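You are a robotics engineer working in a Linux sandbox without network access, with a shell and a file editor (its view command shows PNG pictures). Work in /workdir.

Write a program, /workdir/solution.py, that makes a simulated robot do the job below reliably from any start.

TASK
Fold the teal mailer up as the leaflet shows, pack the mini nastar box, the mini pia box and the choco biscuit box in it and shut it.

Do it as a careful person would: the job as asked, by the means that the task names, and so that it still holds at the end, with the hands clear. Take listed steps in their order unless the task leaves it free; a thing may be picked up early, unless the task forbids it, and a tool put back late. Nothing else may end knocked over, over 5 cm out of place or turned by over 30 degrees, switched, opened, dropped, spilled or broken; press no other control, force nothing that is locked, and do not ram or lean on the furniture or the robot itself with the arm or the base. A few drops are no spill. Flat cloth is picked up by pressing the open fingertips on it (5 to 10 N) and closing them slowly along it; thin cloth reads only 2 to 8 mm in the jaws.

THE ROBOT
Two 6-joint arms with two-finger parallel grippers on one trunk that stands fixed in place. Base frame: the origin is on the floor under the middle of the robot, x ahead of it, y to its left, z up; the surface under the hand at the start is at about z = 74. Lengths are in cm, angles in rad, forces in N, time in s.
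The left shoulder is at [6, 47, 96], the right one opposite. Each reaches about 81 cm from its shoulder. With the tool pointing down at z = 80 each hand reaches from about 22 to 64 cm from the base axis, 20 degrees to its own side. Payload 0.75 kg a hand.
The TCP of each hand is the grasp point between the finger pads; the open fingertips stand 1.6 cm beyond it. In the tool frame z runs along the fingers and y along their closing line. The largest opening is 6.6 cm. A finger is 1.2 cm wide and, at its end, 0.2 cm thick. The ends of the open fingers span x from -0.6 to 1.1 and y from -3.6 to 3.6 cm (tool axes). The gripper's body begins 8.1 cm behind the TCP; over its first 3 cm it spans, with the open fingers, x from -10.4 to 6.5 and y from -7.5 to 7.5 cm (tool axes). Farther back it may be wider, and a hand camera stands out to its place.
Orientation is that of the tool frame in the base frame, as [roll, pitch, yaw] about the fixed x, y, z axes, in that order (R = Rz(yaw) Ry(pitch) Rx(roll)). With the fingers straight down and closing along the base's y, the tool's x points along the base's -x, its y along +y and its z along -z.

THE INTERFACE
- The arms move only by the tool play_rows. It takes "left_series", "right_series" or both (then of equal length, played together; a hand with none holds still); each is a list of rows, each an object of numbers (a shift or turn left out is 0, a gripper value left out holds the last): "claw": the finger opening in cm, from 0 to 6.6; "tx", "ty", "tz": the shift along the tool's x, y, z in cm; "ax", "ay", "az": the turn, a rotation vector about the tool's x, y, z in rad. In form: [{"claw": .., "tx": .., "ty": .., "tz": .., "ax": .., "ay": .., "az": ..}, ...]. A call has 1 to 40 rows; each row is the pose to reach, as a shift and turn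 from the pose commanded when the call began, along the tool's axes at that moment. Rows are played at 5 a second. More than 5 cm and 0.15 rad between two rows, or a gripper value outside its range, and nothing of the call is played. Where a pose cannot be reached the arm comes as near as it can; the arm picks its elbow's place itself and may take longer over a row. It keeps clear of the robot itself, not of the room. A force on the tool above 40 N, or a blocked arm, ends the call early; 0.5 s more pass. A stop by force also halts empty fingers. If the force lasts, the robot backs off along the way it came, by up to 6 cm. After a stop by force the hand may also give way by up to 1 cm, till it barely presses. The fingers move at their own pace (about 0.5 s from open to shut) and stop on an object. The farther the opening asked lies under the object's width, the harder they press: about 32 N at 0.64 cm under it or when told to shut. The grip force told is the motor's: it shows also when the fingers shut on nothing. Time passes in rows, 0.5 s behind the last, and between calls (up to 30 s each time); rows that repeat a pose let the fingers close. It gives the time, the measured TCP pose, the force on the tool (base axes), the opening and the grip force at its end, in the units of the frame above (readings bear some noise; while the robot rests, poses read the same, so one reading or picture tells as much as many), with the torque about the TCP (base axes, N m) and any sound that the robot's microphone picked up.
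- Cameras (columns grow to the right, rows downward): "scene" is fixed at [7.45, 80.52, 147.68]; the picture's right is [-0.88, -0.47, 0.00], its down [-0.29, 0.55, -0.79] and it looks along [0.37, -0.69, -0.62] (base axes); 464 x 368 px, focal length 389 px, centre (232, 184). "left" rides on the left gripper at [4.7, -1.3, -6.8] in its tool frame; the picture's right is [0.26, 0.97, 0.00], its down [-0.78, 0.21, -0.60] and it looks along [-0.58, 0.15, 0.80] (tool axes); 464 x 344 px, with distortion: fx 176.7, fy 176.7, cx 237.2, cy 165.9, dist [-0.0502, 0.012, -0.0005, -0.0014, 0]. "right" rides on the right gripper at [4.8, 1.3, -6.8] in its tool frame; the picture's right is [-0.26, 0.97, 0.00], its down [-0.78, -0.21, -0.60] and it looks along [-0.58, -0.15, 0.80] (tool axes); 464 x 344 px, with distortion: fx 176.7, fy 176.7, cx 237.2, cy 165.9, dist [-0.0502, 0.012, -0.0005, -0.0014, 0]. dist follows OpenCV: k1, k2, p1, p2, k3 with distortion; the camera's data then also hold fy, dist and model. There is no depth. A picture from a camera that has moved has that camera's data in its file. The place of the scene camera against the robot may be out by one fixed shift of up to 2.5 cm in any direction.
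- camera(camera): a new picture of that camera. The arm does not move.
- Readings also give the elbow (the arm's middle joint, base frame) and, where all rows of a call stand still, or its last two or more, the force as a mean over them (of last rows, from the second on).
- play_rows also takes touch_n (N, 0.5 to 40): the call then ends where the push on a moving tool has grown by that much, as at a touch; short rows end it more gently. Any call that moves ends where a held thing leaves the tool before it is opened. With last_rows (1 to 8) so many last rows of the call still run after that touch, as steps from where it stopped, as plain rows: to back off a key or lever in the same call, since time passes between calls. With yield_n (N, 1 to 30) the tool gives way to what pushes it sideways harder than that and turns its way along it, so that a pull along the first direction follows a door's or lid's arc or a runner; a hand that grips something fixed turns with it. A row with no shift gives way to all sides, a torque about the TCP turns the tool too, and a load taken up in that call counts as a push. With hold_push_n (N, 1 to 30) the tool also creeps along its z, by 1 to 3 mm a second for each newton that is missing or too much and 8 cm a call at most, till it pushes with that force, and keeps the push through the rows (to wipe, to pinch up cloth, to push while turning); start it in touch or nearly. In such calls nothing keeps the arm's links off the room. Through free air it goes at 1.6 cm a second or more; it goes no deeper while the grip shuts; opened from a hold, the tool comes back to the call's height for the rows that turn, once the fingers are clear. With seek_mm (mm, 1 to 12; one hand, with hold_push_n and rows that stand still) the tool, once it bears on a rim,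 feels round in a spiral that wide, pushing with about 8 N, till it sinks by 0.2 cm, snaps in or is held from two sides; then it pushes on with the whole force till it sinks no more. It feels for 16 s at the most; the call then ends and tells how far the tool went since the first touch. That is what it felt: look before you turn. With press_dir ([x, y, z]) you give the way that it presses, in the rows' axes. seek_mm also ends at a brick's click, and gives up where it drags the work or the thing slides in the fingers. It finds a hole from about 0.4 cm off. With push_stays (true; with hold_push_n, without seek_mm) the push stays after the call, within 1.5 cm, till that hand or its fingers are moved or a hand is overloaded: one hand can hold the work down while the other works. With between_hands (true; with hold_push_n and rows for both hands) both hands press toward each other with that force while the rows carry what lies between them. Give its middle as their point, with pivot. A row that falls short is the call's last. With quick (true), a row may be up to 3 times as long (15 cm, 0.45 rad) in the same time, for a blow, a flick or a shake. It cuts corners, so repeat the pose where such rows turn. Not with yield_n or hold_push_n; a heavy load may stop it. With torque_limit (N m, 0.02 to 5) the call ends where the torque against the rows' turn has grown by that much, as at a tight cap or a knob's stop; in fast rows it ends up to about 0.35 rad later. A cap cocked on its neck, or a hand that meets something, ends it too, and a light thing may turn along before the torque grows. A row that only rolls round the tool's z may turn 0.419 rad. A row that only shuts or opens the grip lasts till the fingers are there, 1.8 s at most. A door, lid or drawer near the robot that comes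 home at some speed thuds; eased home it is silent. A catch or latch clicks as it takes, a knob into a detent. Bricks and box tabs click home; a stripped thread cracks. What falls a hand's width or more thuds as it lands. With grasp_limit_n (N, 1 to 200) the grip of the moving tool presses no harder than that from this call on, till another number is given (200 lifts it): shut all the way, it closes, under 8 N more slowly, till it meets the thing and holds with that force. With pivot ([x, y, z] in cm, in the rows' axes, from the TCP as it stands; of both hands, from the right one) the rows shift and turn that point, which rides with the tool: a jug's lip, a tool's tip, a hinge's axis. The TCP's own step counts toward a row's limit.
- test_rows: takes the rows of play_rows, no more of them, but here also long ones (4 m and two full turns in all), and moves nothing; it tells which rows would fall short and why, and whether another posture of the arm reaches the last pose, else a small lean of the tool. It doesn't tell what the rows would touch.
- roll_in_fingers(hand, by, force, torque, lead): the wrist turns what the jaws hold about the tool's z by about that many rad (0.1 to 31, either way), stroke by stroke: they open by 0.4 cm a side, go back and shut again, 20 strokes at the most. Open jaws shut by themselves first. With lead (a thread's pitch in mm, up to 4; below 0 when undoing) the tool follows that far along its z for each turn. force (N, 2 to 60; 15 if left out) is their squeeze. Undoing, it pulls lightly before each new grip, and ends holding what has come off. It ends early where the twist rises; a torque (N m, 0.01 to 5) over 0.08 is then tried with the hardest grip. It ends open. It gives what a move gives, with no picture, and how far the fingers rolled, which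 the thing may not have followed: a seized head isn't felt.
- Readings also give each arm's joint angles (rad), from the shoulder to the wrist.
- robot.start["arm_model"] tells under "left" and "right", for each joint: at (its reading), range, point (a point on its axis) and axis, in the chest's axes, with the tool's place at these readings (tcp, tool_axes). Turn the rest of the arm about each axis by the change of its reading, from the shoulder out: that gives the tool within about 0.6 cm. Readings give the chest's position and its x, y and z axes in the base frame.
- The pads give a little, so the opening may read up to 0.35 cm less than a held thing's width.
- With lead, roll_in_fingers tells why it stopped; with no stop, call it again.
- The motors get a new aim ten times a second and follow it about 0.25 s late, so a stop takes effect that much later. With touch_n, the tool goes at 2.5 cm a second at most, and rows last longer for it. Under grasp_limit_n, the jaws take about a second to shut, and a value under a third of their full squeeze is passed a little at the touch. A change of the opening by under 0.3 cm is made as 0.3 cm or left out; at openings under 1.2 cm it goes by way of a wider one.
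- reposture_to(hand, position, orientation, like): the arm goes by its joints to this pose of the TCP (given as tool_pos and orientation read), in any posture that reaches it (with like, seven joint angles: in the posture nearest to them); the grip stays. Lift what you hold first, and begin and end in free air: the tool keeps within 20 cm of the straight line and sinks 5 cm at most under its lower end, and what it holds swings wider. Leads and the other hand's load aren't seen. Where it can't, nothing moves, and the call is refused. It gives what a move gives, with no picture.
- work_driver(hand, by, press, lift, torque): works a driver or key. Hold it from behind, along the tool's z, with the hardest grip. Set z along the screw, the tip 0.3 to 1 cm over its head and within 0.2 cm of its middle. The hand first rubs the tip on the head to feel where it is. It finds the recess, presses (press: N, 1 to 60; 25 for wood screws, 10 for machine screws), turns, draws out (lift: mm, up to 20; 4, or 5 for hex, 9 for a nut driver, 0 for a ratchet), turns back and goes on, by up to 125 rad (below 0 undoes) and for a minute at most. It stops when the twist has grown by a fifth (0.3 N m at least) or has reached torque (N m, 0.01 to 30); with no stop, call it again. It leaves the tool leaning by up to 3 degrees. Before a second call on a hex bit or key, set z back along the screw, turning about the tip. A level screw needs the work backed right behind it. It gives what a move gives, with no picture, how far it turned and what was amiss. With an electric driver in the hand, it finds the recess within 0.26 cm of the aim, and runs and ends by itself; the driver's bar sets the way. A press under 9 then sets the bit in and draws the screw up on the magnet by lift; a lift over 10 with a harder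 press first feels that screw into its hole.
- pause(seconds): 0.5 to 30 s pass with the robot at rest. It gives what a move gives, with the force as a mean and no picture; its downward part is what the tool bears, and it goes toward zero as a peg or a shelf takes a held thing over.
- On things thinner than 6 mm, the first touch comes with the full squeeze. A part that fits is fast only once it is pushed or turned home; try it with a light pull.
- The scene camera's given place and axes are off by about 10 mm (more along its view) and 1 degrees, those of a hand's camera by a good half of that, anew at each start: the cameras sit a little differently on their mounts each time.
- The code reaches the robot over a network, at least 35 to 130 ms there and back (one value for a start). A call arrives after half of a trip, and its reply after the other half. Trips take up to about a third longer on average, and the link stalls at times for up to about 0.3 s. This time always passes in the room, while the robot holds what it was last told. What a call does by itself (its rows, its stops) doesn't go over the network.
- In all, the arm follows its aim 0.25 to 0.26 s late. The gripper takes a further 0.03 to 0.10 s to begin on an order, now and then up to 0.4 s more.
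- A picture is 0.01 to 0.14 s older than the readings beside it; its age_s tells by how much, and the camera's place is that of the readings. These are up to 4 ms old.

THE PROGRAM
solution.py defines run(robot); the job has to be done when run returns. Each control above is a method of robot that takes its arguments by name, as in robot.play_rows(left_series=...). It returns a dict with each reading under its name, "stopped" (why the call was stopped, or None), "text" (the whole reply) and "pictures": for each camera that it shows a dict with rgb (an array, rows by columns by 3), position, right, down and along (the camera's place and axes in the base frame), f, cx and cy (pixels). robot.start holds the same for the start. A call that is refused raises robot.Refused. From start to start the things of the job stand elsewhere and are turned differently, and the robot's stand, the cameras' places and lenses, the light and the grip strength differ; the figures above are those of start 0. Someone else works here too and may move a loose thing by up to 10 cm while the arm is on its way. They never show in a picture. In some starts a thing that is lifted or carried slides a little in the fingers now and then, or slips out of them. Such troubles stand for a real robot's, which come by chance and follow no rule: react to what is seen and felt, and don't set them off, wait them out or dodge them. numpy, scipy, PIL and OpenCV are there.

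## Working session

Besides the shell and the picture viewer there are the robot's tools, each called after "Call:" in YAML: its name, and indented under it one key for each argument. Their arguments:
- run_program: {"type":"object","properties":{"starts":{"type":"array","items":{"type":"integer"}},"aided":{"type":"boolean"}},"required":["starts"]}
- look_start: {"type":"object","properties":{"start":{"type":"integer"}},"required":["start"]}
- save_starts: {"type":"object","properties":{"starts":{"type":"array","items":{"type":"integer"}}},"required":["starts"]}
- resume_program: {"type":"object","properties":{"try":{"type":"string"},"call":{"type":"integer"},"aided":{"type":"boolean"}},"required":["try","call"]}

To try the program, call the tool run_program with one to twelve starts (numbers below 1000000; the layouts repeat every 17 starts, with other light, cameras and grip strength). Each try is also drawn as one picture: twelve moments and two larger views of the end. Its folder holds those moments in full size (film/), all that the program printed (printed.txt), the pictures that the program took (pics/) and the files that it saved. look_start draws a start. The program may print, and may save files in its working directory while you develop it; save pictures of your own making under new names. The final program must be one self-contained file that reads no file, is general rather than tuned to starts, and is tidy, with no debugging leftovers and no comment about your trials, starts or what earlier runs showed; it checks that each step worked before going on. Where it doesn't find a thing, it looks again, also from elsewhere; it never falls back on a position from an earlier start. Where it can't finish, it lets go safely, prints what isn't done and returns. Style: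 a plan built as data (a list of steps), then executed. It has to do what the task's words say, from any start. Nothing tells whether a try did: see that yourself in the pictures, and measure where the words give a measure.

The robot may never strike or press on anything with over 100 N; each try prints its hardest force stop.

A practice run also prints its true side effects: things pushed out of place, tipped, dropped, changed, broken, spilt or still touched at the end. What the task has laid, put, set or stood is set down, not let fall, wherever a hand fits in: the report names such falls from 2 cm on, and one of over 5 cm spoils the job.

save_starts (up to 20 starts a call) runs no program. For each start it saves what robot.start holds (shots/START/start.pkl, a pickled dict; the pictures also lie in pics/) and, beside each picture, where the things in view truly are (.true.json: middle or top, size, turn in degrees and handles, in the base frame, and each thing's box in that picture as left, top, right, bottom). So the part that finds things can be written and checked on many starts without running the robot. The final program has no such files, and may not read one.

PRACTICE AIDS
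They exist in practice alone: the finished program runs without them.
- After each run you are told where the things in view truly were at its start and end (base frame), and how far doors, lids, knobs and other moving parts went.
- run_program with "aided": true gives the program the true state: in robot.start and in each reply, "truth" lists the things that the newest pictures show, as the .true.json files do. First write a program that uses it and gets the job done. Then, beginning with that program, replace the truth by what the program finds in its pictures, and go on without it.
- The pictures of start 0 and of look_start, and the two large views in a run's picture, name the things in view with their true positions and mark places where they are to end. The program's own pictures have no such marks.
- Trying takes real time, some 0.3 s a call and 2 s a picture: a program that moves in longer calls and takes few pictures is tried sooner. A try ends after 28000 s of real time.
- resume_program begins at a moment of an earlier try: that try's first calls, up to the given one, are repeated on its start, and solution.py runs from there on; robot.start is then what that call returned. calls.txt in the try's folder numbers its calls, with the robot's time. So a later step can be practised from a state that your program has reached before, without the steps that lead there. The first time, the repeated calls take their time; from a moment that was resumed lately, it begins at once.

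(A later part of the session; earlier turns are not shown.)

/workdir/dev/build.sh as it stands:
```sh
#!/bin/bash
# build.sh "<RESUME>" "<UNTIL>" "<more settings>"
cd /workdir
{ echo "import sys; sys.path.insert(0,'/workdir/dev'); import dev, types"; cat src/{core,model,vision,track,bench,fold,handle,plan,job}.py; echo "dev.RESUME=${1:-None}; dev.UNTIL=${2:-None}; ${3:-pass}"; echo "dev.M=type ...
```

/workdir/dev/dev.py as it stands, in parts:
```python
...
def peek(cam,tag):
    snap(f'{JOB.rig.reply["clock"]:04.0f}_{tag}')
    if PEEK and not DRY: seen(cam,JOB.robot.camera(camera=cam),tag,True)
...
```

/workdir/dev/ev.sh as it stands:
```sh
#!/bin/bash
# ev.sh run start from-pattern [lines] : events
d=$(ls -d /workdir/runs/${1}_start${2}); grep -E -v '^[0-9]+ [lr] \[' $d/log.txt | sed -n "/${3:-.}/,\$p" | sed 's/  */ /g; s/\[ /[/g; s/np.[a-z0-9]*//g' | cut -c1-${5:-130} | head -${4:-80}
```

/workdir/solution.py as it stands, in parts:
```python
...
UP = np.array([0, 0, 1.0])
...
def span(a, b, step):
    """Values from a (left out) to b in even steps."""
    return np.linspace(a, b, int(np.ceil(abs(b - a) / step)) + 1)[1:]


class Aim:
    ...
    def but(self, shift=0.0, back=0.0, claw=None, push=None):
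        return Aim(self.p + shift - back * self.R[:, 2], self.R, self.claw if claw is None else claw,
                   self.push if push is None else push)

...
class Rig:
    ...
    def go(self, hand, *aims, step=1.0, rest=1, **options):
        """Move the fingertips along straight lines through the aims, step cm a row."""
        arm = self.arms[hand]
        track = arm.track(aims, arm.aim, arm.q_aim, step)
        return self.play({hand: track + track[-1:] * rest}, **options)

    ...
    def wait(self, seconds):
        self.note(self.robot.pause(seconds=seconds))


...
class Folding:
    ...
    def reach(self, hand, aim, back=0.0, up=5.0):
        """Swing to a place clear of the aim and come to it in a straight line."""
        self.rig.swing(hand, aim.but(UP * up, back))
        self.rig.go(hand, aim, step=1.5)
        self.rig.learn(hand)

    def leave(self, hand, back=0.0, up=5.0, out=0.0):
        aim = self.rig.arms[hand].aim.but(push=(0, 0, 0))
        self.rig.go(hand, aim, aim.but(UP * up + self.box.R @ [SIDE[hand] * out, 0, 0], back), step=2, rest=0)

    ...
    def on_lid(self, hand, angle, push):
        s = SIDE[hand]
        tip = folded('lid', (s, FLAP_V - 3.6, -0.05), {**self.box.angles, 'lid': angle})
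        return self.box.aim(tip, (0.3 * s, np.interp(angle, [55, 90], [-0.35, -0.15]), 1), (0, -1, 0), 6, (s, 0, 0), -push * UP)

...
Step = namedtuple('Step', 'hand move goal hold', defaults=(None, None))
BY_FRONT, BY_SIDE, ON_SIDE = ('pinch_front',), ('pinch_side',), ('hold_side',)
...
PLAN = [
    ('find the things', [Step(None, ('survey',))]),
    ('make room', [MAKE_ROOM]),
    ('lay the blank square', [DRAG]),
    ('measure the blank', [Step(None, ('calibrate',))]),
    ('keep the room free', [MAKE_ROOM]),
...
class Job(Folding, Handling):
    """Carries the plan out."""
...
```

```bash
cd /workdir && cat src/handle.py src/plan.py
```

```text
WORKPLACES = [(37.3, y, yaw) for y, yaw in ((-1, -90), (-3, -90), (-3, -95), (-5, -95), (-5, -100), (-6, -100))]
ROOM = [mirrored([(31, -15), (31, 16)]), mirrored([(20, 16), (20, 31)])]     # the hands come low within this
ELBOW_ROOM = [mirrored([(30, 0), (30, 11), (20, 15)])]
FLAT_SPOTS = [(0, 0), (0, 25)] + mirrored([(20, 0), (13, 0), (6, -9), (6, 8.5), (10.6, 8.5), (10.5, 17), (5, 17)])
FINGERS = [rectangle(4, 9.6)]
GRIP_HEIGHT = 0.85


class Handling:
    """The moves that shift the blank and carry the goods."""

    def choose_workplace(self):
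        """The handiest place for the folding that keeps clear of the leaflet."""
        obstacles = grown(self.bench.fixtures & (MAP_X > 40), 2)
        return np.array(min(WORKPLACES, key=lambda pose: (footprint(BLANK + ELBOW_ROOM, [pose]) & obstacles).sum()))

    def route(self):
        """Poses through which the blank gets to the workplace, clear of the leaflet and of as many goods as may be."""
        start, obstacles, goods = self.box.pose, grown(self.bench.fixtures & (MAP_X > 40), 1.5), grown(self.bench.goods(), 1.5)
        way = self.workplace - start
        way[2] = wrap(way[2])

        def bent(dx, dy):
            return [start + f * way + np.sin(np.pi * f) * np.array([dx, dy, 0]) for f in np.linspace(0, 1, 11)]

        def cost(bend):
            swept = footprint(BLANK, bent(*bend))
            return 50 * (swept & obstacles).sum() + (swept & goods).sum() + 8 * np.hypot(*bend)

        return bent(*min(product((0, -3, 3), (0, -4, 4, -8, 8)), key=cost))

    def room(self):
        """The cells where no good may lie."""
        return footprint(ROOM, [self.workplace]) | grown(footprint(BLANK, self.route()), 2)

    def in_the_way(self):
        room = self.room()
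        return [name for name, place in self.bench.places.items()
                if place is None or (footprint([rectangle(*GOODS[name])], [place]) & room).any()]

    def has_room(self):
        return not self.in_the_way()

    def lies_square(self, slack=1.0):
        return (np.abs(wrap(self.box.pose - self.workplace)) < slack * np.array([0.8, 1.1, 2.6])).all()

    def is_flat(self):
        return all(abs(angle) < 8 for angle in self.box.angles.values())

    def drag_spots(self, hand):
        """Where a hand may press on the mailer to slide it."""
        if self.is_flat():
            return [(u, v, CARD + 0.25) for u, v in FLAT_SPOTS]
        if self.is_locked(hand):
            return [(SIDE[hand] * 8.3, -1.2, WALL_H + 0.5)] if self.box.angles['lid'] < 5 else []
        return [(SIDE[hand] * 14.5, 0, CARD + 0.25)] if self.box.angles[hand + ' outer'] < 10 else []

    def drag(self):
        """Press on the mailer with both hands and slide it along its route, as far as they reach."""
        poses, flat = np.array(self.route()), self.is_flat()

        def on(hand, spot, pose):
            frame = Mailer(*Mailer(*pose).world(spot)[:2], MIDDLE.pose[2] if flat else pose[2], self.box.z)
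            return frame.side_aim(hand, (0, 0, spot[2]), 0, 60, 90, 0, centred=True)

        def options(hand):
            for spot in self.drag_spots(hand):
                aims = [on(hand, spot, pose) for pose in poses]
                within = [self.rig.arms[hand].can(aim.but(9 * UP), aim, margin=1 + self.extra) for aim in aims]
                yield spot, np.array([aim.p for aim in aims]), np.array(within)

        def merit(pair):
            (_, left, left_can), (_, right, right_can) = pair
            count = np.cumprod(left_can & right_can & (left[:, 1] - right[:, 1] > 12)).sum()
            return count, min(np.linalg.norm(left[0] - right[0]), 30) - 0.1 * (left[:, 0] + right[:, 0]).max()

        pair = max(product(*map(options, HANDS)), key=merit, default=None)
        count = merit(pair)[0] if pair else 0
        if count < 3:
            raise Trouble('the hands cannot slide the mailer')
        spots, before = {hand: option[0] for hand, option in zip(HANDS, pair)}, self.box.pose.copy()
        dev.log('   drag', spots, count, poses[count - 1])  #DEV
        for hand in HANDS:
            self.park(hand)
        self.inspect('right', shift=0.2)
        if np.abs(self.box.pose - before).max() > 2:
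            return
        for hand in HANDS:
            self.press(hand, on(hand, spots[hand], poses[0]), 11)
        length = max(np.linalg.norm(np.diff(path[:count], axis=0), axis=1).sum() for _, path, _ in pair)
        way = [lookup(dict(enumerate(poses)), k) for k in np.linspace(0, count - 1, int(length / 0.7) + 4)]
        aims = {hand: [on(hand, spots[hand], pose) for pose in way + way[-1:] * 2] for hand in HANDS}
        self.rig.together({hand: [b.but(push=4 * unit(b.p - a.p + 1e-6 * UP) * [1, 1, 0] - 11 * UP) for a, b in zip(course, course[1:])]
                           for hand, course in aims.items()})
        self.box.pose = np.array([*way[-1][:2], wrap(way[-1][2])])
        for hand in HANDS:
            self.leave(hand, up=8)
            self.park(hand)
        self.inspect('right', shift=1.5)

    def grip_at(self, place, height, lean, claw=0.0):
        """The aim that has a good at this place between the fingers, the tool leaning along the good."""
        return Mailer(*place, self.box.z).aim((0, 0, height), heading(0, 90 - lean), (0, 1, 0), claw, (1, 0, 0), centred=True)

    def hands_for(self, place):
        return HANDS if place[1] > self.workplace[1] else HANDS[::-1]

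    def grips(self, hand, place):
        """The ways (turned place, lean) in which the hand can take a good there, the most upright first."""
        for lean, turn in product((0, -12, 12, -24), (0, 180)):
            aim = self.grip_at(np.add(place, (0, 0, turn)), GRIP_HEIGHT, lean)
            if self.rig.arms[hand].can(aim.but(8 * UP), aim, margin=1.5 + self.extra):
                yield np.add(place, (0, 0, turn)), lean

    def locate(self, name):
        """Look at a good from above; if it is not there, look for it all over the table. Returns the hand above it."""
        for _ in range(3):
            place = self.bench.places[name]
            if place is not None:
                hand, before = self.hands_for(place)[0], place
                aims = [self.grip_at(place, GRIP_HEIGHT, lean, OPEN).but(11 * UP) for place, lean in islice(self.grips(hand, place), 1)]
                self.rig.swing(hand, aims[0] if aims else self.overlook(hand, place))
                view = self.picture(hand)
                self.belief.place(view)
                place = self.bench.places[name] = self.bench.find(name, [view], near=before)
                dev.good(self, name, place)  #DEV
                if dev.DRY: place = self.bench.places[name] = before  #DEV
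                if place is not None and np.hypot(*(place - before)[:2]) < 2:
                    return hand
            if place is None:
                views = self.tour(MIDDLE, SURVEY[:2] + SURVEY[-1:])
                for view in views:
                    self.belief.place(view)
                self.bench.places[name] = self.bench.find(name, views)
        raise Trouble(f'the {name} was not found')

    def fingertips_on(self, hand, place, height, claw):
        """An aim for pressing on a spot, the fingers side by side as the robot sees them, leaning as need be."""
        for lean, turn in product((0, 12, 24, 36), (0, 180)):
            toward = unit([*(self.rig.arms[hand].points[1][:2] - place[:2]), 0])
            if place[0] < 30:
                toward = np.array([1.0, 0, 0])
            aim = Mailer(0, 0, 0, self.box.z).aim((*place[:2], height), UP * cosd(lean) + toward * sind(lean),
                                                  np.cross(toward, UP), claw, toward * cosd(turn), centred=True)
            if self.rig.arms[hand].can(aim.but(6 * UP), aim, margin=1.5 + self.extra):
                return aim
        raise Trouble(f'the {hand} hand cannot reach {place[:2].round()}')

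    def overlook(self, hand, place):
        return self.fingertips_on(hand, place, GOOD_HEIGHT + 8, OPEN)

    def is_free(self, name, hand, place):
        """Whether the fingers can get round a good at that place."""
        others = self.bench.goods(but=name) | footprint(BLANK[:1] if self.locked else BLANK, [self.box.pose]) * bool(self.locked)
        return not (footprint(FINGERS, [place]) & others).any() and any(self.grips(hand, place))

    def slide(self, hand, name):
        """Press on a good that cannot be taken where it lies, and slide it to where it can."""
        place, outline = self.bench.places[name], [rectangle(*GOODS[name])]
        obstacles = self.bench.goods(but=name) | footprint(BLANK[:1] if self.locked else BLANK, [self.box.pose])
        obstacles = grown(obstacles, 0.7) | self.bench.fixtures & (MAP_X > 40)
        shifts = [length * heading(azimuth, 0) for length in (3, 5, 8, 12) for azimuth in range(0, 360, 30)]
        shifts.sort(key=lambda d: (footprint(outline, [place + d * f for f in (0.5, 1)]) & obstacles).sum() // 4)
        shift = next((d for d in shifts if all(self.is_free(name, hand, place + d * f) for f in (0.7, 1))), None)
        if shift is None:
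            raise Trouble(f'the {name} cannot be taken')
        aim = self.fingertips_on(hand, place, GOOD_HEIGHT, 3)
        self.reach(hand, aim.but(0.6 * UP), up=6)
        self.rig.touch_down(hand, 1.6)
        self.rig.go(hand, self.rig.arms[hand].aim.but(shift, push=3 * unit(shift) - 6 * UP), step=0.8)
        self.leave(hand, up=6)
        self.bench.places[name] = place + shift

    def carry(self, name, course):
        """Take a good and set it down at the end of the course, a list of (place, height of the fingertips).

        course is a function of the hand that gives such lists, the best first."""
        hand = self.locate(name)
        for _ in range(3):
            if not self.is_free(name, hand, self.bench.places[name]):
                self.slide(hand, name)
                hand = self.locate(name)
        rig, arm = self.rig, self.rig.arms[hand]
        grips = list(self.grips(hand, self.bench.places[name]))
        for stations, (place, lean), turn in ((c, g, t) for c in course(hand) for g in grips for t in (0, 180)):
            first = self.grip_at(place, GRIP_HEIGHT, lean)
            aims = [self.grip_at(np.add(station, (0, 0, turn)), height, lean) for station, height in stations]
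            if abs(wrap(stations[0][0][2] + turn - place[2])) < 135 and arm.can(first.but(3 * UP), *aims, margin=1.5):
                break
        else:
            raise Trouble(f'there is no way to carry the {name}')
        dev.log('   carry', hand, place, lean, stations[-1], turn)  #DEV
        self.reach(hand, first.but(2.5 * UP, claw=OPEN), up=5)
        rig.trim(hand)
        low = arm.aim.but(-2.5 * UP)
        rig.go(hand, low, step=0.6)
        rig.grip(hand, 0, limit=GOOD_GRIP, rest=6)
        width = arm.width
        dev.log('   width', width)  #DEV
        held = abs(width - GOODS[name][1] + 0.2) < 0.5
        if dev.DRY: held, width = True, 4.8  #DEV
        try:
            rig.loaded = True
            held = held and rig.go(hand, first.but(3 * UP), *aims[:-1], step=2)
            if held:
                rig.trim(hand)
                held = rig.go(hand, arm.aim.but(aims[-1].p - aims[-2].p), step=0.8, rest=2)
        except Trouble:
            high = max(aim.p[2] for aim in aims) * UP
            rig.go(hand, *[aim.but(high - aim.p * UP, claw=0) for aim in (arm.aim, first)], first)
            raise
        finally:
            rig.loaded = False
        rig.grip(hand, width + 0.6 if held else OPEN, limit=GOOD_GRIP)
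        self.bench.places[name] = np.array(stations[-1][0] if held else [*arm.aim.p[:2], place[2]])
        self.leave(hand, up=10)
        rig.grip(hand, OPEN, rest=0)
        return hand

    def clear_away(self):
        """Carry the goods that are in the way to the nearest free places."""
        for name in GOODS:
            if self.bench.places[name] is None:
                self.retire(self.locate(name))
        for name in sorted(self.in_the_way(), key=lambda name: -self.bench.places[name][0]):
            def course(hand):
                here, spots = self.bench.places[name], []
                taken = np.float32(self.room() | self.bench.fixtures | self.bench.unseen | grown(self.bench.goods(but=name), 2))
                for yaw in range(0, 180, 30):
                    covered = cv2.filter2D(taken, -1, stencil([rectangle(*np.add(GOODS[name], 2.4))], yaw, 8))
                    free = (covered < 0.5) & (MAP_X % 2 == 0) & (MAP_Y % 2 == 0) & (MAP_X > 27)
                    spots += [np.array([x, y, yaw]) for x, y in zip(MAP_X[free], MAP_Y[free])]
                shoulder = self.rig.arms[hand].points[1][:2]
                spots = [spot for spot in spots if np.hypot(*(spot[:2] - shoulder)) < 56]
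                spots.sort(key=lambda spot: np.hypot(*(spot - here)[:2]) + abs(wrap(spot[2] - here[2], 180)) / 30)
                return [[(spot, GRIP_HEIGHT + 3), (spot, GRIP_HEIGHT + 0.1)] for spot in spots[:30]]

            self.retire(OTHER[self.hands_for(self.bench.places[name])[0]])
            hand = self.carry(name, course)
            self.locate(name)
            self.retire(hand)

    def pack(self, name):
        """Lay a good in the box, on those that are in it."""
        box, level = self.box, CARD + GOOD_HEIGHT * len(self.packed)

        def course(hand):
            return [[(np.array([*box.world((SIDE[hand] * u, 0, 0))[:2], box.pose[2]]), height) for u, height in
                     ((23, 4), (17, 10.3), (0, 10.3), (0, max(2.45, level + GRIP_HEIGHT + 0.2)))]]

        if self.extra and self.look_inside('right', name, level):
            return
        hand = self.carry(name, course)
        self.look_inside(hand, name, level)

    def look_inside(self, hand, name, level):
        """Look into the box from above, and note the good as packed if it lies there."""
        box = self.box
        self.rig.swing(hand, box.side_aim(hand, (SIDE[hand] * 2, -1, 13), 0, 84, 90, OPEN, centred=True))
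        view = self.picture(hand)
        self.belief.absorb(view)
        place = self.bench.find(name, [view], level, near=box.pose, radius=4)
        dev.good(self, name, place)  #DEV
        if dev.DRY: place = box.pose  #DEV
        if place is not None and (np.abs(box.local([*place[:2], 0])[:2]) < (5, 3.5)).all():
            self.packed.append(name)
            self.bench.places[name] = None
        self.park(hand)
        self.inspect(hand)
        return name in self.packed

    def is_packed(self, name):
        return name in self.packed


# The plan. Poses are (fingertips in the mailer's frame for the right hand, azimuth, elevation, roll).
MIDDLE = Mailer(36, 0, -90)
PARK = ((21, -3, 15), 0, 38, 0)
SURVEY = [((30, 8, 22), 0, 88, 150), ((8, 6, 14), 0, 85, 150), ((10, 2, 10), 0, 45, 90), ((16, -2, 9), 10, 30, 0),
          ((14, 2, 12), 5, 50, -45), ((6, -2, 16), 0, 88, 0), ((22, 6, 22), 0, 88, 0), ((36, -4, 22), 0, 90, 0)]
CLOSE_SURVEY = [((14, 0, 9), 0, 25, -30), ((10, -3, 9), 0, 82, 0), ((10, 0, 9), 0, 80, 150), ((12, 0, 8), 0, 40, 90), PARK]
TRIES = 6
GOOD_GRIP = 8

# hand: the one that works; move: a method and its values; goal: ranges of fold angles, or a method that tells;
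# hold: how the other hand holds the mailer meanwhile.
Step = namedtuple('Step', 'hand move goal hold', defaults=(None, None))
BY_FRONT, BY_SIDE, ON_SIDE = ('pinch_front',), ('pinch_side',), ('hold_side',)
BY_END = ('hold', -14.5, 0.8, 0, 28, 53)
DRAG = Step(None, ('drag',), ('lies_square',))
MAKE_ROOM = Step(None, ('clear_away',), ('has_room',))
PRY_FRONT = Step('right', ('pry', 'front', (2.2, -12.2), (0, -1), (1, 0), 1, {'front': 88}, 3.8), {'front': (35, 110)},
                 ('hold', 0.5, 2.5, 14, 25, 47, 90, OPEN, (0, -5)))


def tab(hand, kind, least, hold):
    return f'fold the {hand} {kind} in', [Step(hand, ('crease_tab', kind, 158), {f'{hand} {kind}': (least, 125)}, hold)]


def side_wall(hand):
    s, outer, top, inner = SIDE[hand], hand + ' outer', hand + ' top', hand + ' inner'
    return f'roll the {hand} side wall over the ears', [
        Step(hand, ('pry', inner, (s * END_U, -2), (s, 0), (0, -1), 1, {top: 14, inner: 46}, 2.2),
             [{part: (10, 120)} for part in (top, inner)], BY_FRONT),
        Step(hand, ('raise_side',), {outer: (38, 100)}, BY_FRONT),
        Step(hand, ('roll_side',), ('is_locked', hand), BY_FRONT)]


PLAN = [
    ('find the things', [Step(None, ('survey',))]),
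    ('make room', [MAKE_ROOM]),
    ('lay the blank square', [DRAG]),
    ('measure the blank', [Step(None, ('calibrate',))]),
    ('keep the room free', [MAKE_ROOM]),
    ('raise the front wall', [PRY_FRONT]),
    ('stand the back wall up', [
        Step('right', ('pry', 'right back ear', (12.86, 8.6), (1, 0), (0, -1), 1, {'right back ear': 48}, 2.5),
             [{'right back ear': (15, 70)}, {'back': (15, 110)}], ('hold', -3, 8.3, 5, 25, 52, 90, OPEN, (5, 0))),
        Step('right', ('raise_back', 84), {'back': (34, 110), 'right back ear': (-70, 11)},
             ('hold', -4.5, -1.7, 0, 22, 80, 180, 0)),
        Step('right', ('crease_back', 156, -68), {'back': (82, 110)}, BY_END)]),
    ('stand the front wall up', [PRY_FRONT, Step('right', ('swing_front', 151), {'front': (82, 110)}, BY_END)]),
    *[tab(hand, kind, 86, BY_FRONT) for hand in HANDS[::-1] for kind in ('back ear', 'front ear')],
    *[side_wall(hand) for hand in HANDS],
    *[(f'pack the {name}', [Step(None, ('pack', name), ('is_packed', name))]) for name in GOODS],
    ('fold the tuck flap', [Step('right', ('crease_flap', 140), {'flap': (70, 110)}, BY_SIDE)]),
    *[tab(hand, 'wing', 92, BY_SIDE) for hand in HANDS[::-1]],
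    ('shut the lid', [
        Step('right', ('crease_flap', 140), {'flap': (70, 110), 'lid': (-60, 38)}, ON_SIDE),
        Step('right', ('tip_lid', 58), {'flap': (70, 110), 'lid': (12, 38)}, ON_SIDE),
        Step('right', ('tuck',), [{'flap': (85, 140), 'lid': (62, 100)}, {'flap': (98, 140), 'lid': (46, 100)}]),
        Step('right', ('press_lid',), {'lid': (87, 100)})]),
]
```

```bash
cd /workdir && cat src/job.py dev/dev.py; cat dev/e2.sh dev/lg.sh dev/cn.sh dev/dr.sh dev/ed.py
```

```text
class Job(Folding, Handling):
    """Carries the plan out."""

    def __init__(self, robot):
        dev.JOB = self  #DEV
        self.robot, self.rig = robot, Rig(robot)
        self.box = self.belief = self.bench = self.workplace = self.holding = None
        self.locked, self.packed, self.extra, self.outcome = set(), [], 0, {}

    # Looking

    def picture(self, camera):
        reply = self.robot.camera(camera=camera)
        dev.seen(camera, reply)  #DEV
        hand = camera if camera in HANDS else None
        return View(reply['pictures'][camera], hand, self.rig.arms.get(hand))

    def tour(self, frame, poses):
        """Pictures of both hands from these poses, and one of the scene camera."""
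        views = []
        for hand in HANDS:
            for (u, v, w), *grip in poses:
                aim = frame.side_aim(hand, (SIDE[hand] * u, v, w), *grip, OPEN, centred=True)
                if self.rig.arms[hand].can(aim):
                    self.rig.swing(hand, aim)
                    views.append(self.picture(hand))
                else: dev.log('   skipped', hand, u, v, w)  #DEV
        return views + [self.picture('scene')]

    def survey(self):
        """Find the blank, the goods and the free table, and calibrate arms and cameras on the blank."""
        views = [self.picture(camera) for camera in ('scene', *HANDS)]
        for hand in HANDS:
            self.retire(hand)
        views += self.tour(MIDDLE, SURVEY)
        evidence = np.mean([view.top_down(view.card, TABLE) for view in views if view.p[2] > TABLE + 20], axis=0)
        self.box = Mailer(*best_place(evidence, BLANK, range(-180, 180, 4), 32)[1:])
        self.belief = Belief(self.rig.arms, self.box)
        used = [self.belief.absorb(view) for view in views]
        dev.report(self, used)  #DEV
        if sum(used) < len(views) / 2:
            raise Trouble('the flat mailer was not found')
        for view in views:
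            self.belief.place(view)
        self.bench = Bench(views, self.box)
        self.workplace = self.choose_workplace()
        dev.log('   workplace', self.workplace, self.bench.places)  #DEV

    def calibrate(self):
        """Look at the blank once more where it is to be folded, and feel its height with both hands."""
        views = self.tour(self.box, CLOSE_SURVEY)
        used = [self.belief.absorb(view) for view in views]
        dev.report(self, used)  #DEV
        for name, place in self.bench.places.items():
            found = self.bench.find(name, views)
            self.bench.places[name] = place if found is None else found
        for hand in HANDS:
            self.hold(hand, SIDE[hand] * 11, 0, 0, 9, 89, 0, 3)
            self.belief.touch(hand, CARD)
            self.leave(hand)
            self.park(hand)
        self.inspect('right')

    def outlooks(self, hand):
        """Pictures for finding the mailer: from where the hands are, then from above with both hands free."""
        yield from map(self.picture, (hand, 'scene', OTHER[hand]))
        self.recover()
        for hand in HANDS:
            self.retire(hand)
            yield self.picture(hand)
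        yield self.picture('scene')
        for hand in HANDS:
            self.park(hand)
            yield self.picture(hand)

    def inspect(self, hand, earlier=None, shift=0.7):
        """See where the mailer lies now, and the angles of the folds that have been worked on since earlier."""
        box, belief = self.box, self.belief
        if dev.DRY: return  #DEV
        moved = [name for name in HINGED if earlier and box.angles[name] != earlier[name] and name not in self.locked]
        belief.doubt(shift, 3 * shift)
        for name in HINGED:
            raised = any(abs(box.angles[hinge]) > 4 for hinge in lineage(name))
            belief.loosen(name, 1 if name in self.locked else 3 if raised or name in moved else 0.3)
        views = []
        for view in self.outlooks(hand):
            views.append(view)
            if belief.absorb(view, moved) or belief.search(view):
                break
            dev.log('   no fit', view.hand, belief.debug)  #DEV
        else:
            raise Trouble('the mailer was not found again')
        if moved:
            view = views[0] if len(views) <= 3 else views[-1]
            belief.place(view)
            belief.scan(view, moved, earlier)
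            belief.absorb(view)
        dev.report(self)  #DEV

    # Working

    def park(self, hand):
        """Bring a hand beside the mailer, from where its camera sees all of it."""
        (u, v, w), *grip = PARK
        near = self.bench and (np.abs(self.box.pose - self.workplace) < (5, 5, 12)).all()
        frame = self.box if near else MIDDLE
        self.rig.swing(hand, frame.side_aim(hand, (SIDE[hand] * u, v, w), *grip, OPEN, centred=True))

    def retire(self, hand):
        (u, v, w), *grip = SURVEY[-1]
        self.rig.swing(hand, MIDDLE.side_aim(hand, (SIDE[hand] * u, v, w), *grip, OPEN, centred=True))

    def change_hold(self, wanted):
        """Have the named hand hold the mailer in the named way, or neither."""
        if wanted == self.holding:
            return
        if self.holding:
            hand, self.holding = self.holding[0], None
            self.let_go(hand)
            self.park(hand)
            self.inspect(hand)
        if wanted:
            self.holding = hand, way, *values = wanted
            before = self.box.pose.copy()
            getattr(self, way)(hand, *values)
            self.inspect(OTHER[hand])
            if not self.holding or np.hypot(*(self.box.pose - before)[:2]) > 2.5:
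                raise Trouble('the mailer has got away from the holding hand')

    def recover(self):
        """After a move that broke off: let go, draw both hands back and park them."""
        holder, self.holding = self.holding and self.holding[0], None
        for hand in sorted(HANDS, key=lambda hand: hand == holder):
            arm = self.rig.arms[hand]
            for move in (lambda: self.rig.go(hand, arm.aim.but(claw=max(arm.width, 3), push=(0, 0, 0)), grasp_limit_n=200),
                         lambda: self.leave(hand, back=6, up=1),
                         lambda: self.leave(hand, up=max(0, TABLE + 14 - arm.aim.p[2])),
                         lambda: self.park(hand)):
                try:
                    move()
                except Trouble as trouble:
                    print(f'While drawing back, {trouble}.')

    def reached(self, goal):
        if isinstance(goal, list):
            return any(map(self.reached, goal))
        if isinstance(goal, dict):
            return all(low <= self.box.angles[name] <= high for name, (low, high) in goal.items())
        return getattr(self, goal[0])(*goal[1:])

    def attempt(self, step):
        """Make the step's move and look at what has come of it. Returns whether the move ran through."""
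        move, *values = step.move
        dev.log('-', step.hand, *step.move, self.extra or '')  #DEV
        self.outcome, earlier, ran = {}, None, True
        try:
            self.change_hold(step.hold and (OTHER[step.hand], *step.hold))
            if step.hand is None:
                getattr(self, move)(*values)
                return True
            earlier = dict(self.box.angles)
            getattr(self, move)(step.hand, *values)
            self.park(step.hand)
        except Trouble as trouble:
            print(f'In the move {move}, {trouble}.')
            dev.log('   RECOVER', trouble)  #DEV
            self.recover()
            ran = False
        if self.bench:
            self.box.angles.update(self.outcome)
            self.inspect(step.hand or 'right', earlier, 0.7 if ran else 1.5)
        return ran

    def work_through(self, steps):
        """Go on from the last step whose goal is reached, until that is the last of them."""
        tries, ran = Counter(), {}
        while True:
            done = [i for i, step in enumerate(steps) if (self.reached(step.goal) if step.goal else ran.get(i))]
            index = max(done, default=-1) + 1
            if index == len(steps):
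                return
            if tries[index] == TRIES:
                raise Trouble(f'it did not work in {TRIES} tries')
            self.extra = 0
            if steps[index].hand and not self.lies_square(3) and all(map(self.drag_spots, HANDS)):
                self.attempt(DRAG)
            self.extra = tries[index]
            tries[index] += 1
            ran[index] = self.attempt(steps[index])


def run(robot):
    job = Job(robot)
    for index, (task, steps) in enumerate(PLAN):
        if dev.skip(job, task): continue  #DEV
        try:
            job.work_through(steps)
        except Trouble as trouble:
            print(f'Could not {task}: {trouble}. Not done:', '; '.join(task for task, _ in PLAN[index:]))
            dev.log('TROUBLE', trouble)  #DEV
            job.recover()
            break
        except Exception: dev.save(); raise  #DEV
    else:
        print('The mailer is folded, packed and shut.')
    dev.finish(job)  #DEV
"""dev hooks: logging, truth, clearance, checkpoints"""
import pickle,sys,os,numpy as np,cv2
sys.path.insert(0,'/workdir/dev'); import shape
from scipy.spatial import cKDTree
np.set_printoptions(precision=2,suppress=True,linewidth=200)
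DEC=0; M=None; JOB=None; DRY=False; LOGF=None; TRUTH={}; REC=[]; SNAP=[]; QUIET=False; IGNORE=()
def log(*a):
    global LOGF
    if LOGF is None: LOGF=open('log.txt','w')
    print(*a,file=LOGF,flush=True)
def start(robot):
    TRUTH.update({t['name']:t for t in robot.start.get('truth',[])})
    if 'arm_model' in robot.start: pickle.dump(robot.start,open('start.pkl','wb')); return robot.start
    r=dict(robot.pause(seconds=.5)); r['arm_model']=pickle.load(open('/workdir/shots/5/start.pkl','rb'))['arm_model']; return r
def before(rig):
    if DRY: rig.robot.dry(rig)
def loc(p): return JOB.box.local(p) if getattr(JOB,'box',None) else p
def moved(rig,h):
    a=rig.arms[h]; r=rig.reply; R=JOB.box.R if getattr(JOB,'box',None) else np.eye(3)
    f=lambda v:' '.join('%.1f'%x for x in v)
    if not QUIET or r['stopped']: log(f"{r['clock']:.0f} {h[0]} [{f(loc(a.aim.p))}] e",' '.join('%.2f'%x for x in (a.tip(a.q)[0]-a.aim.p)@R),'F',' '.join('%.0f'%x for x in np.array(r.get(h+'_mean force',r[h+'_force']))@R),'w',a.width,'STOP '+str(r['stopped'])[:90] if r['stopped'] else '')
    extra=[l[:260] for l in r['text'].split('\n') if l.strip() and not l.startswith(('left_','right_','chest','clock','left joints','right joints','stops so'))]
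    if extra: log('   ',extra)
def panel_points(box):
    out={}
    for n,(_,_,_,o) in M.PANELS.items():
        if n not in _PP:
            o=np.array(o,np.float32); lo,hi=o.min(0),o.max(0)
            G=np.stack(np.meshgrid(np.arange(lo[0],hi[0]+.01,.4),np.arange(lo[1],hi[1]+.01,.4)),-1).reshape(-1,2)
            G=G[[cv2.pointPolygonTest(o,(float(x),float(y)),False)>=0 for x,y in G]]; _PP[n]=np.c_[G,np.full(len(G),.15)]
        out[n]=box.world(M.folded(n,_PP[n],box.angles))
    return out
_PP={}; CLOUD=[]
NF=2*len(shape.FING)
def check(rig,h,track):
    if not DRY and not os.environ.get('CHECK'): return
    o=rig.arms[M.OTHER[h]]; CO=shape.armcloud(o,o.q_aim,o.aim.claw); a=rig.arms[h]; box=getattr(JOB,'box',None); worst={}
    PP=panel_points(box) if box else {}
    for k in sorted({*range(0,len(track),2),len(track)-1}):
        q,aim=track[k]; C=shape.armcloud(a,q,aim.claw); ang=getattr(aim,'angles',None)
        if box and getattr(JOB,'holding',None): CLOUD.append(box.local(C[::3]))
        if ang: 
            keep=dict(box.angles); box.angles.update(ang); PP=panel_points(box); box.angles=keep
        g={'hands':shape.gap(CO,C)-1,'stand':shape.standgap(C)-.5,'table':C[NF:,2].min()-74,'j5':q[4]*3,'j3':q[2]*2,'j6':(3.05-abs(q[5]))*20}
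        T=cKDTree(C[NF:]); Fi=cKDTree(C[:NF][np.tile(shape.FING[:,2]<-3,2)]); TO=cKDTree(CO[np.r_[np.tile(shape.FING[:,2]<-2,2),np.ones(len(CO)-NF,bool)]])
        for n,P in PP.items():
            g['body-'+n]=T.query(P,distance_upper_bound=3)[0].min(); g['fing-'+n]=Fi.query(P,distance_upper_bound=3)[0].min()+.6
            if ang: g['other-'+n]=TO.query(P,distance_upper_bound=3)[0].min()+(.4 if n!='front' else 1)
        for n,v in g.items():
            if v<worst.get(n,(float(os.environ.get('TH',.55)),))[0]: worst[n]=(v,k)
    if worst: log('   CLOSE',h[0],loc(track[-1][1].p).round(1),len(track),' '.join(f'{n}:{v:.1f}@{k}' for n,(v,k) in worst.items()))
def snap(tag=''):
    if not DRY or not os.environ.get('SNAP'): return
    b=JOB.box; items=[(M.folded(n,np.c_[np.array(o),np.full(len(o),.15)],b.angles),(0,150,150),True) for n,(_,_,_,o) in M.PANELS.items()]
    for h,c in (('left',(200,0,0)),('right',(0,0,200))):
        a=JOB.rig.arms[h]; items.append((b.local(shape.armcloud(a,a.q_aim,a.aim.claw)),c,False))
    cv2.imwrite(f'/tmp/dry/{tag}.png',shape.views(items)[...,::-1])
NAMES={'front':'front wall','back':'back wall','lid':'lid','flap':'tuck flap'}
for _h in ('left','right'):
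    NAMES.update({f'{_h} {a}':f'{_h} {b}' for a,b in (('front ear','front ear'),('back ear','back ear'),('wing','lid wing'),('outer','outer wall'),('top','wall top'),('inner','inner wall'))})
def true_angles(tr): return {n:tr['teal mailer '+t]['now'] for n,t in NAMES.items() if 'teal mailer '+t in tr}
def true_pose(tr):
    if 'teal mailer' not in tr: return None
    t=tr['teal mailer']; p=np.array([*t['centre'][:2],t['yaw']],float); A=[np.array([0,0.])];B=[p[:2]]; ang=true_angles(TRUTH)
    for n,v in NAMES.items():
        if 'teal mailer '+v in tr and (n.endswith('outer') or n in('front','back') or (n.endswith(('top','inner')) and abs(ang.get(n.split()[0]+' outer',9))<1)): A.append(M.PANELS[n][1]);B.append(tr['teal mailer '+v]['pivot'][:2])
    A=np.array(A)@[1,1j];B=np.array(B)@[1,1j]; a=A-A.mean(); z=(B-B.mean())@a.conj()+150*np.exp(1j*np.radians(p[2])); z/=abs(z); c=B.mean()-z*A.mean()
    return np.array([c.real,c.imag,np.degrees(np.angle(z))])
def short(n): return ''.join(w[0] for w in n.split()) if ' ' in n else n
def seen(cam,reply,tag='',show=False):
    global LAST
    LAST=tr={t['name']:t for t in reply.get('truth',[])}; TRUTH.update(tr); rig=JOB.rig
    REC.append(dict(cam=cam,pic=reply['pictures'][cam],q={h:a.q for h,a in rig.arms.items()},w={h:a.width for h,a in rig.arms.items()},truth=tr,tag=tag or sys._getframe(2).f_code.co_name,before=(JOB.belief.state,JOB.belief.P.copy()) if getattr(JOB,'belief',None) else None,earlier=sys._getframe(2).f_locals.get('earlier'),locked=set(getattr(JOB,'locked',())),clock=rig.reply['clock'],box=(JOB.box.pose.copy(),dict(JOB.box.angles)) if getattr(JOB,'box',None) else None))
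    if tr and show:
        t=tr.get('teal mailer')
        log('  peek',cam[0],tag,' '.join(f'{short(n)}={v:.{DEC}f}' for n,v in sorted(true_angles(tr).items()) if abs(v)>.9),true_pose(tr).round(1) if t else '','tilt %d'%t['tilt'] if t and t['tilt'] else '')
    return tr
def peek(cam,tag):
    snap(f'{JOB.rig.reply["clock"]:04.0f}_{tag}')
    if PEEK and not DRY: seen(cam,JOB.robot.camera(camera=cam),tag,True)
def report(job,used=None):
    if DRY: return
    if used is not None: log('   used',''.join('01'[bool(u)] for u in used),job.box.pose,round(job.box.z,2))
    REC[-1]['after']=(job.belief.state,job.belief.P.copy())
    if not LAST: return
    ta=true_angles(LAST); p=true_pose(LAST); g=job.belief.debug; bad={n:v for n,v in ta.items() if abs(v-job.box.angles[n])>3.5 and n not in job.locked}
    log('  see %.2f'%g.get('share',0),g.get('n'),' '.join(f'{short(n)}={v:.0f}' for n,v in job.box.angles.items() if abs(v)>2.5 and n not in job.locked),job.box.pose.round(1),'' if p is None else (job.box.pose-p).round(1),*[f'!{short(n)}={v:.0f}' for n,v in bad.items()])
    if FIX: job.box.angles.update({n:v for n,v in bad.items() if abs(v-job.box.angles[n])>6})
def good(job,name,place):
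    t=LAST.get(name); log('   good',name[:9],place,'fill %.2f'%getattr(job.bench,'fill',0),*([t['centre'],t['yaw'],t['tilt']] if t else []))
PRY=False; RESUME=UNTIL=None; STOP=False; PEEK=False; FIX=False; LAST={}
def skip(job,task):
    global RESUME,STOP
    if STOP: return True
    if RESUME:
        if task!=RESUME[1]: return True
        restore(RESUME[0],RESUME[2] if len(RESUME)>2 else task); RESUME=None
        if DRY: job.robot.dry(job.rig)
    checkpoint(task); STOP=task==UNTIL
def finish(job): checkpoint('end'); save()
def checkpoint(name):
    st={k:v for k,v in JOB.__dict__.items() if k not in('rig','robot')}
    class Pk(pickle.Pickler):
        def reducer_override(s,o): return (_cls,(o.__name__,)) if isinstance(o,type) and getattr(M,o.__name__,None) is o and o.__name__ in('Arm','Aim','Mailer','Belief','Bench') else NotImplemented
    with open(f'cp_{name.replace(" ","_")}.pkl','wb') as f: Pk(f).dump((st,JOB.rig.arms,TRUTH))
    log('==',name,'at',JOB.rig.reply['clock'])
def _cls(n): return getattr(M,n)
def restore(run,name):
    st,JOB.rig.arms,T=pickle.load(open(f'/workdir/runs/{run}/cp_{name.replace(" ","_")}.pkl','rb')); JOB.__dict__.update(st); TRUTH.update(T)
def save(): pickle.dump(REC,open('rec.pkl','wb'))
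#!/bin/bash
# e2.sh run start from lines drop-regex
/workdir/dev/ev.sh $1 $2 "$3" ${4:-60} 400 | sed -E "s/ (${5:-[lr][fb]e|[lr][ito]})=-?[0-9]+//g; s/ peek / /" | cut -c1-${6:-130}
#!/bin/bash
# lg.sh run start t0 t1 : all lines between two clocks
d=$(ls -d /workdir/runs/${1}_start${2}); awk -v a=$3 -v b=${4:-99999} '/^[0-9]+ [lr] /{t=$1} t>=a&&t<=b' $d/log.txt | sed 's/  */ /g; s/\[ /[/g' | cut -c1-${5:-200}
#!/bin/bash
# call numbers of the checkpoints of a run
d=$(ls -d /workdir/runs/* | grep "/${1:-}" | tail -1)
python3 - "$d" <<'P'
import sys,re
d=sys.argv[1]; calls=[]
for l in open(d+'/calls.txt'):
    m=re.match(r'\s*(\d+)\D+?([\d.]+) s',l)
    if m: calls.append((int(m[1]),float(m[2]),l))
out=[]
for l in open(d+'/log.txt'):
    if l.startswith('=='):
        n,t=l[3:].rsplit(' at ',1); c=[k for k,s,_ in calls if abs(s-float(t))<.11]
        if c:
            k=c[0]
            while any(a==k+1 and 'camera' in b for a,_,b in calls): k+=1
            out.append(f'{n}:{k}')
print(d.split('/')[-1],' | '.join(out))
P
#!/bin/bash
cd /workdir; python3 dev/dry.py | grep -v -E '^   (width|good|dwell)' | awk '/^- /{h=$0;next}{if(h!=""){print h;h=""};print}' | awk '{k=$0; gsub(/[-0-9.@ ]/,"",k)} k!=p{print} {p=k}' | cut -c1-150
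def _p(f): return f if '.' in f else f'/workdir/src/{f}.py'
def sub(f,a,b,c=1):
    f=_p(f); s=open(f).read(); assert a in s,(f,a); open(f,'w').write(s.replace(a,b) if c==0 else s.replace(a,b,c))
def between(f,a,b,new):
    f=_p(f); s=open(f).read(); i=s.index(a); j=s.index(b,i) if b else len(s); open(f,'w').write(s[:i]+new+s[j:])
```

View /workdir/leaf.png

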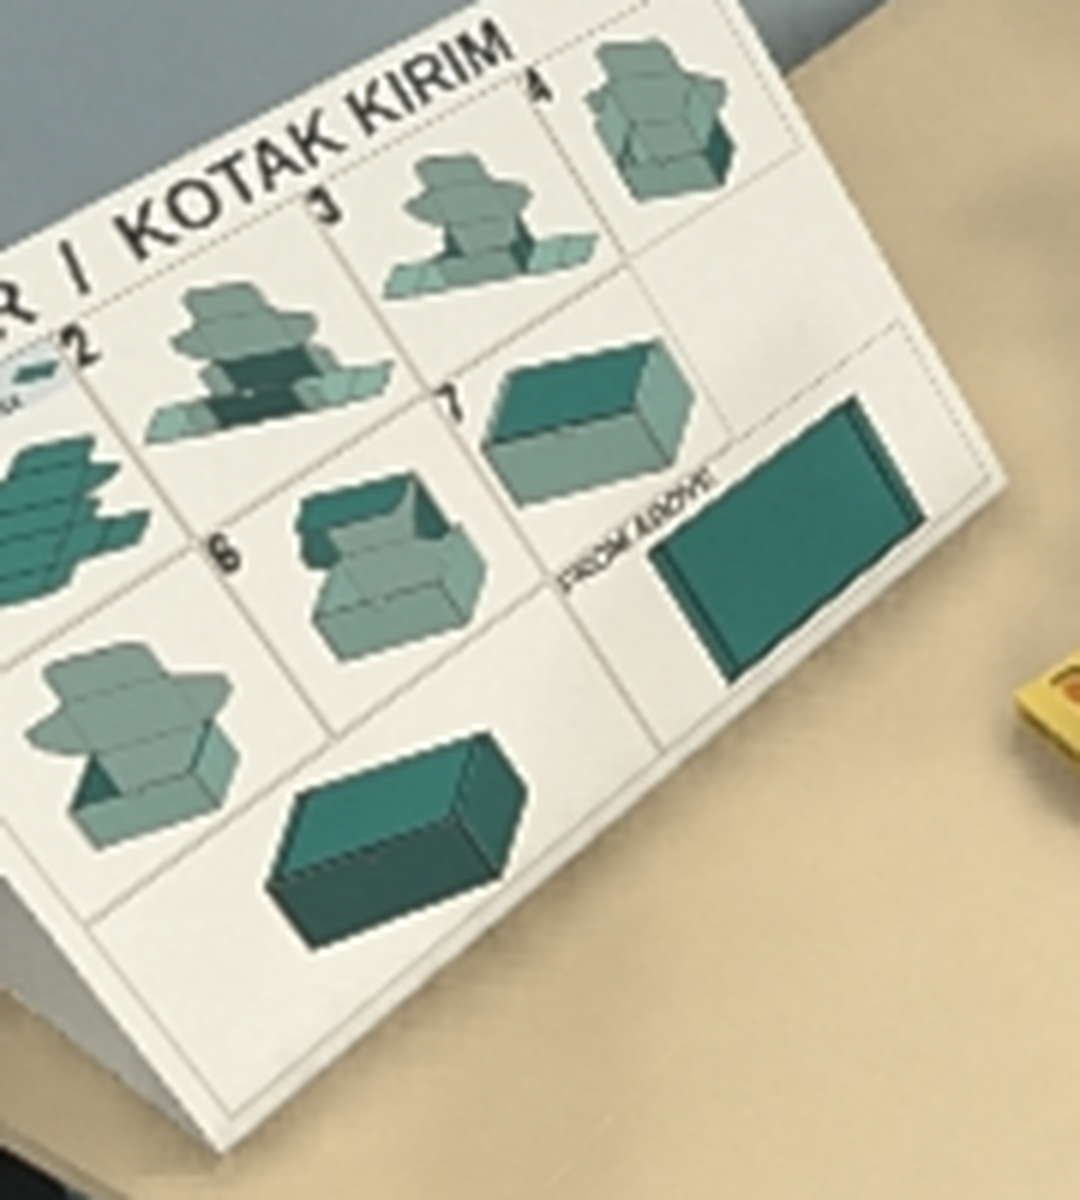

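```bash
cd /workdir && ls runs | tail -12; dev/cn.sh 050_start29; dev/e2.sh 050 29 'fold the tuck flap' 70
```

```text
048_start0
048_start11
048_start5
048_start8
049_start0
049_start11
049_start12
049_start8
050_start17
050_start19
050_start28
050_start29
050_start29 find the things:3 | make room:42 | lay the blank square:108 | measure the blank:123 | keep the room free:157 | raise the front wall:157 | stand the back wall up:171 | stand the front wall up:237 | fold the right back ear in:253 | fold the right front ear in:273 | fold the left back ear in:284 | fold the left front ear in:305 | roll the left side wall over the ears:316 | roll the right side wall over the ears:356 | pack the mini nastar box:410 | pack the mini pia box:454 | pack the choco biscuit box:474 | fold the tuck flap:492 | fold the right wing in:509 | fold the left wing in:520 | shut the lid:541 | end:674
== fold the tuck flap at 1082.4
- right crease_flap 140 
 see 0.73 342 front=93 back=89 lid=-36 [37.2 -1.5 -87.1] [-0.3 0.1 -0.1] !front=89
 r held back=89 front=89 lw=1 lid=-38 [37.5 -1.5 -87. ] 
 r over flap=139 front=89 lw=1 lid=-36 rw=-26 [37.5 -1.5 -86.9] 
 see 0.67 342 front=93 back=89 lid=-39 flap=83 rw=-8 [37.2 -1.5 -86.8] [-0.3 -0. 0.1] !front=89 !rw=-12
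== fold the right wing in at 1123.9
- right crease_tab wing 158 
 r in flap=81 front=90 lid=-41 rw=145 [37.5 -1.6 -87. ] 
 r down flap=81 front=90 lid=-40 rw=163 [37.5 -1.6 -87. ] 
 see 0.55 354 front=95 back=89 lid=-33 flap=83 lw=4 rw=94 [37.3 -1.5 -89.5] [-0.2 0. -2.5] !front=90 !lid=-39
== fold the left wing in at 1151.3
- left crease_tab wing 158 
 see 0.76 331 front=95 back=89 lid=-36 flap=81 rw=93 [37.2 -1.9 -87.1] [-0.3 -0.3 -0.2]
 see 0.76 331 front=95 back=90 lid=-37 flap=81 rw=93 [37.2 -2.1 -86.8] [-0.2 -0.4 -0.6] !front=90
 l in flap=81 front=90 lw=144 lid=-39 [37.5 -1.7 -86.2] 
 l down flap=81 front=90 lw=163 lid=-40 [37.4 -1.7 -86. ] 
 see 0.74 346 front=94 back=90 lid=-38 flap=81 lw=99 rw=93 [37.2 -2.1 -86.5] [-0.2 -0.4 -0.4] !front=90 !lw=94
== shut the lid at 1203.7
- right tip_lid 58 
 see 0.75 348 front=94 back=91 lid=-39 flap=81 lw=97 rw=93 [37.2 -1.6 -86.5] [-0.2 0.1 -0.4]
 see 0.76 349 front=94 back=91 lid=-39 flap=81 lw=96 rw=93 [37.2 -1.6 -86.5] [-0.2 0.1 -0.4] !front=90
 r over lw=94 lid=49 rw=94 [36.9 -1.9 -89.1] 
 see 0.95 316 front=90 back=91 lid=19 flap=81 lw=96 rw=95 [36.7 -1.9 -90.2] [-0.2 0. -1.2]
- right tuck 
 see 0.85 335 front=91 back=91 lid=18 flap=81 lw=96 rw=95 [36.7 -2.3 -89.6] [-0.3 -0.4 -0.6]
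 lean 0.3
 r above back=91 flap=82 front=90 lw=94 lid=18 rw=94 [36.9 -1.9 -88.9] 
 r bent back=90 flap=125 front=90 lw=94 lid=24 rw=94 [36.9 -1.9 -89.2] 
 r in back=91 flap=125 front=90 lw=94 lid=56 rw=94 [37. -2. -89.3] 
 r down back=91 flap=88 front=89 lw=94 lid=92 rw=94 [36.7 -2.3 -89.9] 
 r pressed back=91 flap=88 front=89 lw=94 lid=92 rw=94 [36.7 -2.3 -89.9] 
 see 0.72 292 front=91 back=92 lid=109 flap=63 lw=96 rw=95 [36.5 -2.2 -91.4] [-0.2 0.1 -1.5]
- right crease_flap 140 
 see 0.71 301 front=93 back=92 lid=110 flap=64 lw=96 rw=95 [36.5 -2.1 -90.7] [-0.2 0.2 -0.7] !lid=90 !flap=90
 RECOVER the right hand cannot reach [32. -15. 74.]
 see 0.72 307 front=93 back=91 lid=124 flap=43 lw=96 rw=95 [36.5 -2.3 -90.3] [-0.3 0. -0.4]
- right crease_flap 140 1
 see 0.69 283 front=93 back=92 lid=124 flap=43 lw=96 rw=95 [36.5 -2.3 -90.1] [-0.3 0. -0.3] !front=89 !lid=79 !flap=99
 ['stopped in row 19 (right hand): the force on the tool passed its limit at 65 N (the readings are from after the stop); the comm
 RECOVER a hand was stopped
 see 0.70 311 front=93 back=92 lid=124 flap=43 lw=96 rw=95 [36.4 -2.3 -90.2] [-0.3 0. -0.3]
- right crease_flap 140 2
 see 0.67 290 front=93 back=92 lid=123 flap=43 lw=96 rw=95 [36.5 -2.3 -90.1] [-0.3 0. -0.3] !front=89 !lid=79 !flap=99
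 ['stopped in row 18 (right hand): the force on the tool passed its limit at 60 N (the readings are from after the stop); the comm
 RECOVER a hand was stopped
 see 0.69 312 front=93 back=91 lid=123 flap=43 lw=96 rw=95 [36.5 -2.3 -90.2] [-0.3 0. -0.4]
- right crease_flap 140 3
 see 0.66 291 front=93 back=91 lid=123 flap=43 lw=96 rw=95 [36.5 -2.3 -90. ] [-0.3 0.1 -0.3] !front=89 !lid=78 !flap=100
 ['stopped in row 18 (right hand): the force on the tool passed its limit at 57 N (the readings are from after the stop); the comm
 RECOVER a hand was stopped
 see 0.67 292 front=93 back=91 lid=124 flap=43 lw=96 rw=95 [36.5 -2.3 -90.1] [-0.3 0. -0.3]
- right crease_flap 140 4
 see 0.68 313 front=93 back=91 lid=123 flap=43 lw=96 rw=95 [36.5 -2.3 -89.9] [-0.3 0.1 -0.1] !front=89 !lid=78 !flap=100
 ['stopped in row 17 (right hand): the force on the tool passed its limit at 60 N (the readings are from after the stop); the comm
 RECOVER a hand was stopped
 see 0.66 287 front=96 back=91 lid=123 flap=43 lw=96 rw=95 [36.5 -2.3 -90.1] [-0.3 0.1 -0.3]
- right crease_flap 140 5
 see 0.68 310 front=94 back=91 lid=123 flap=43 lw=96 rw=95 [36.5 -2.3 -89.9] [-0.3 0.1 -0.1] !front=89 !lid=78 !flap=100
 ['stopped in row 18 (right hand): the force on the tool passed its limit at 48 N (the readings are from after the stop); the comm
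 RECOVER a hand was stopped
 see 0.65 292 front=94 back=91 lid=123 flap=43 lw=96 rw=95 [36.5 -2.3 -89.9] [-0.3 0.1 -0.6]
TROUBLE it did not work in 6 tries
== end at 1453.2
```

```bash
cd /workdir && cat > dev/x1.py <<'E'
def _watch(self, n=5, s=12):
    for k in range(n):
        dev.peek('right', 'w%d'%k)
        self.rig.wait(s)
def _long(self, hand):
    self.reach(hand, self.on_lid(hand, 76, 0).but(UP), up=4)
    self.rig.go(hand, *[self.on_lid(hand, a, 6) for a in span(76, 90, 14)], step=0.5)
    self.rig.go(hand, self.on_lid(hand, 90, 25), rest=4)
    dev.peek(hand,'p0')
    self.rig.wait(30); self.rig.wait(30)
    dev.peek(hand,'p60')
    self.leave(hand, up=8)
Job.watch=_watch; Job.long=_long
dev.DEC=1
PLAN[-1]=('shut the lid', [Step('right', ('tip_lid', 58), None, ON_SIDE), Step('right', ('tuck',)), Step(None,('watch',)), Step('right',('long',)), Step(None,('watch',))])
E
dev/build.sh "('050_start29','shut the lid')" None "dev.PEEK=True"; cat dev/x1.py >> solution.py; grep -n "tuck\|creep" runs/050_start29/printed.txt | head; cat runs/050_start29/calls.txt | sed -n 538,545p
```

```text
538 1197.7 s play_rows
539 1199.3 s play_rows
540 1203.7 s play_rows
541 1203.7 s camera
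542 1206.4 s play_rows
543 1207.5 s play_rows
544 1209.2 s play_rows
545 1216.2 s play_rows
```

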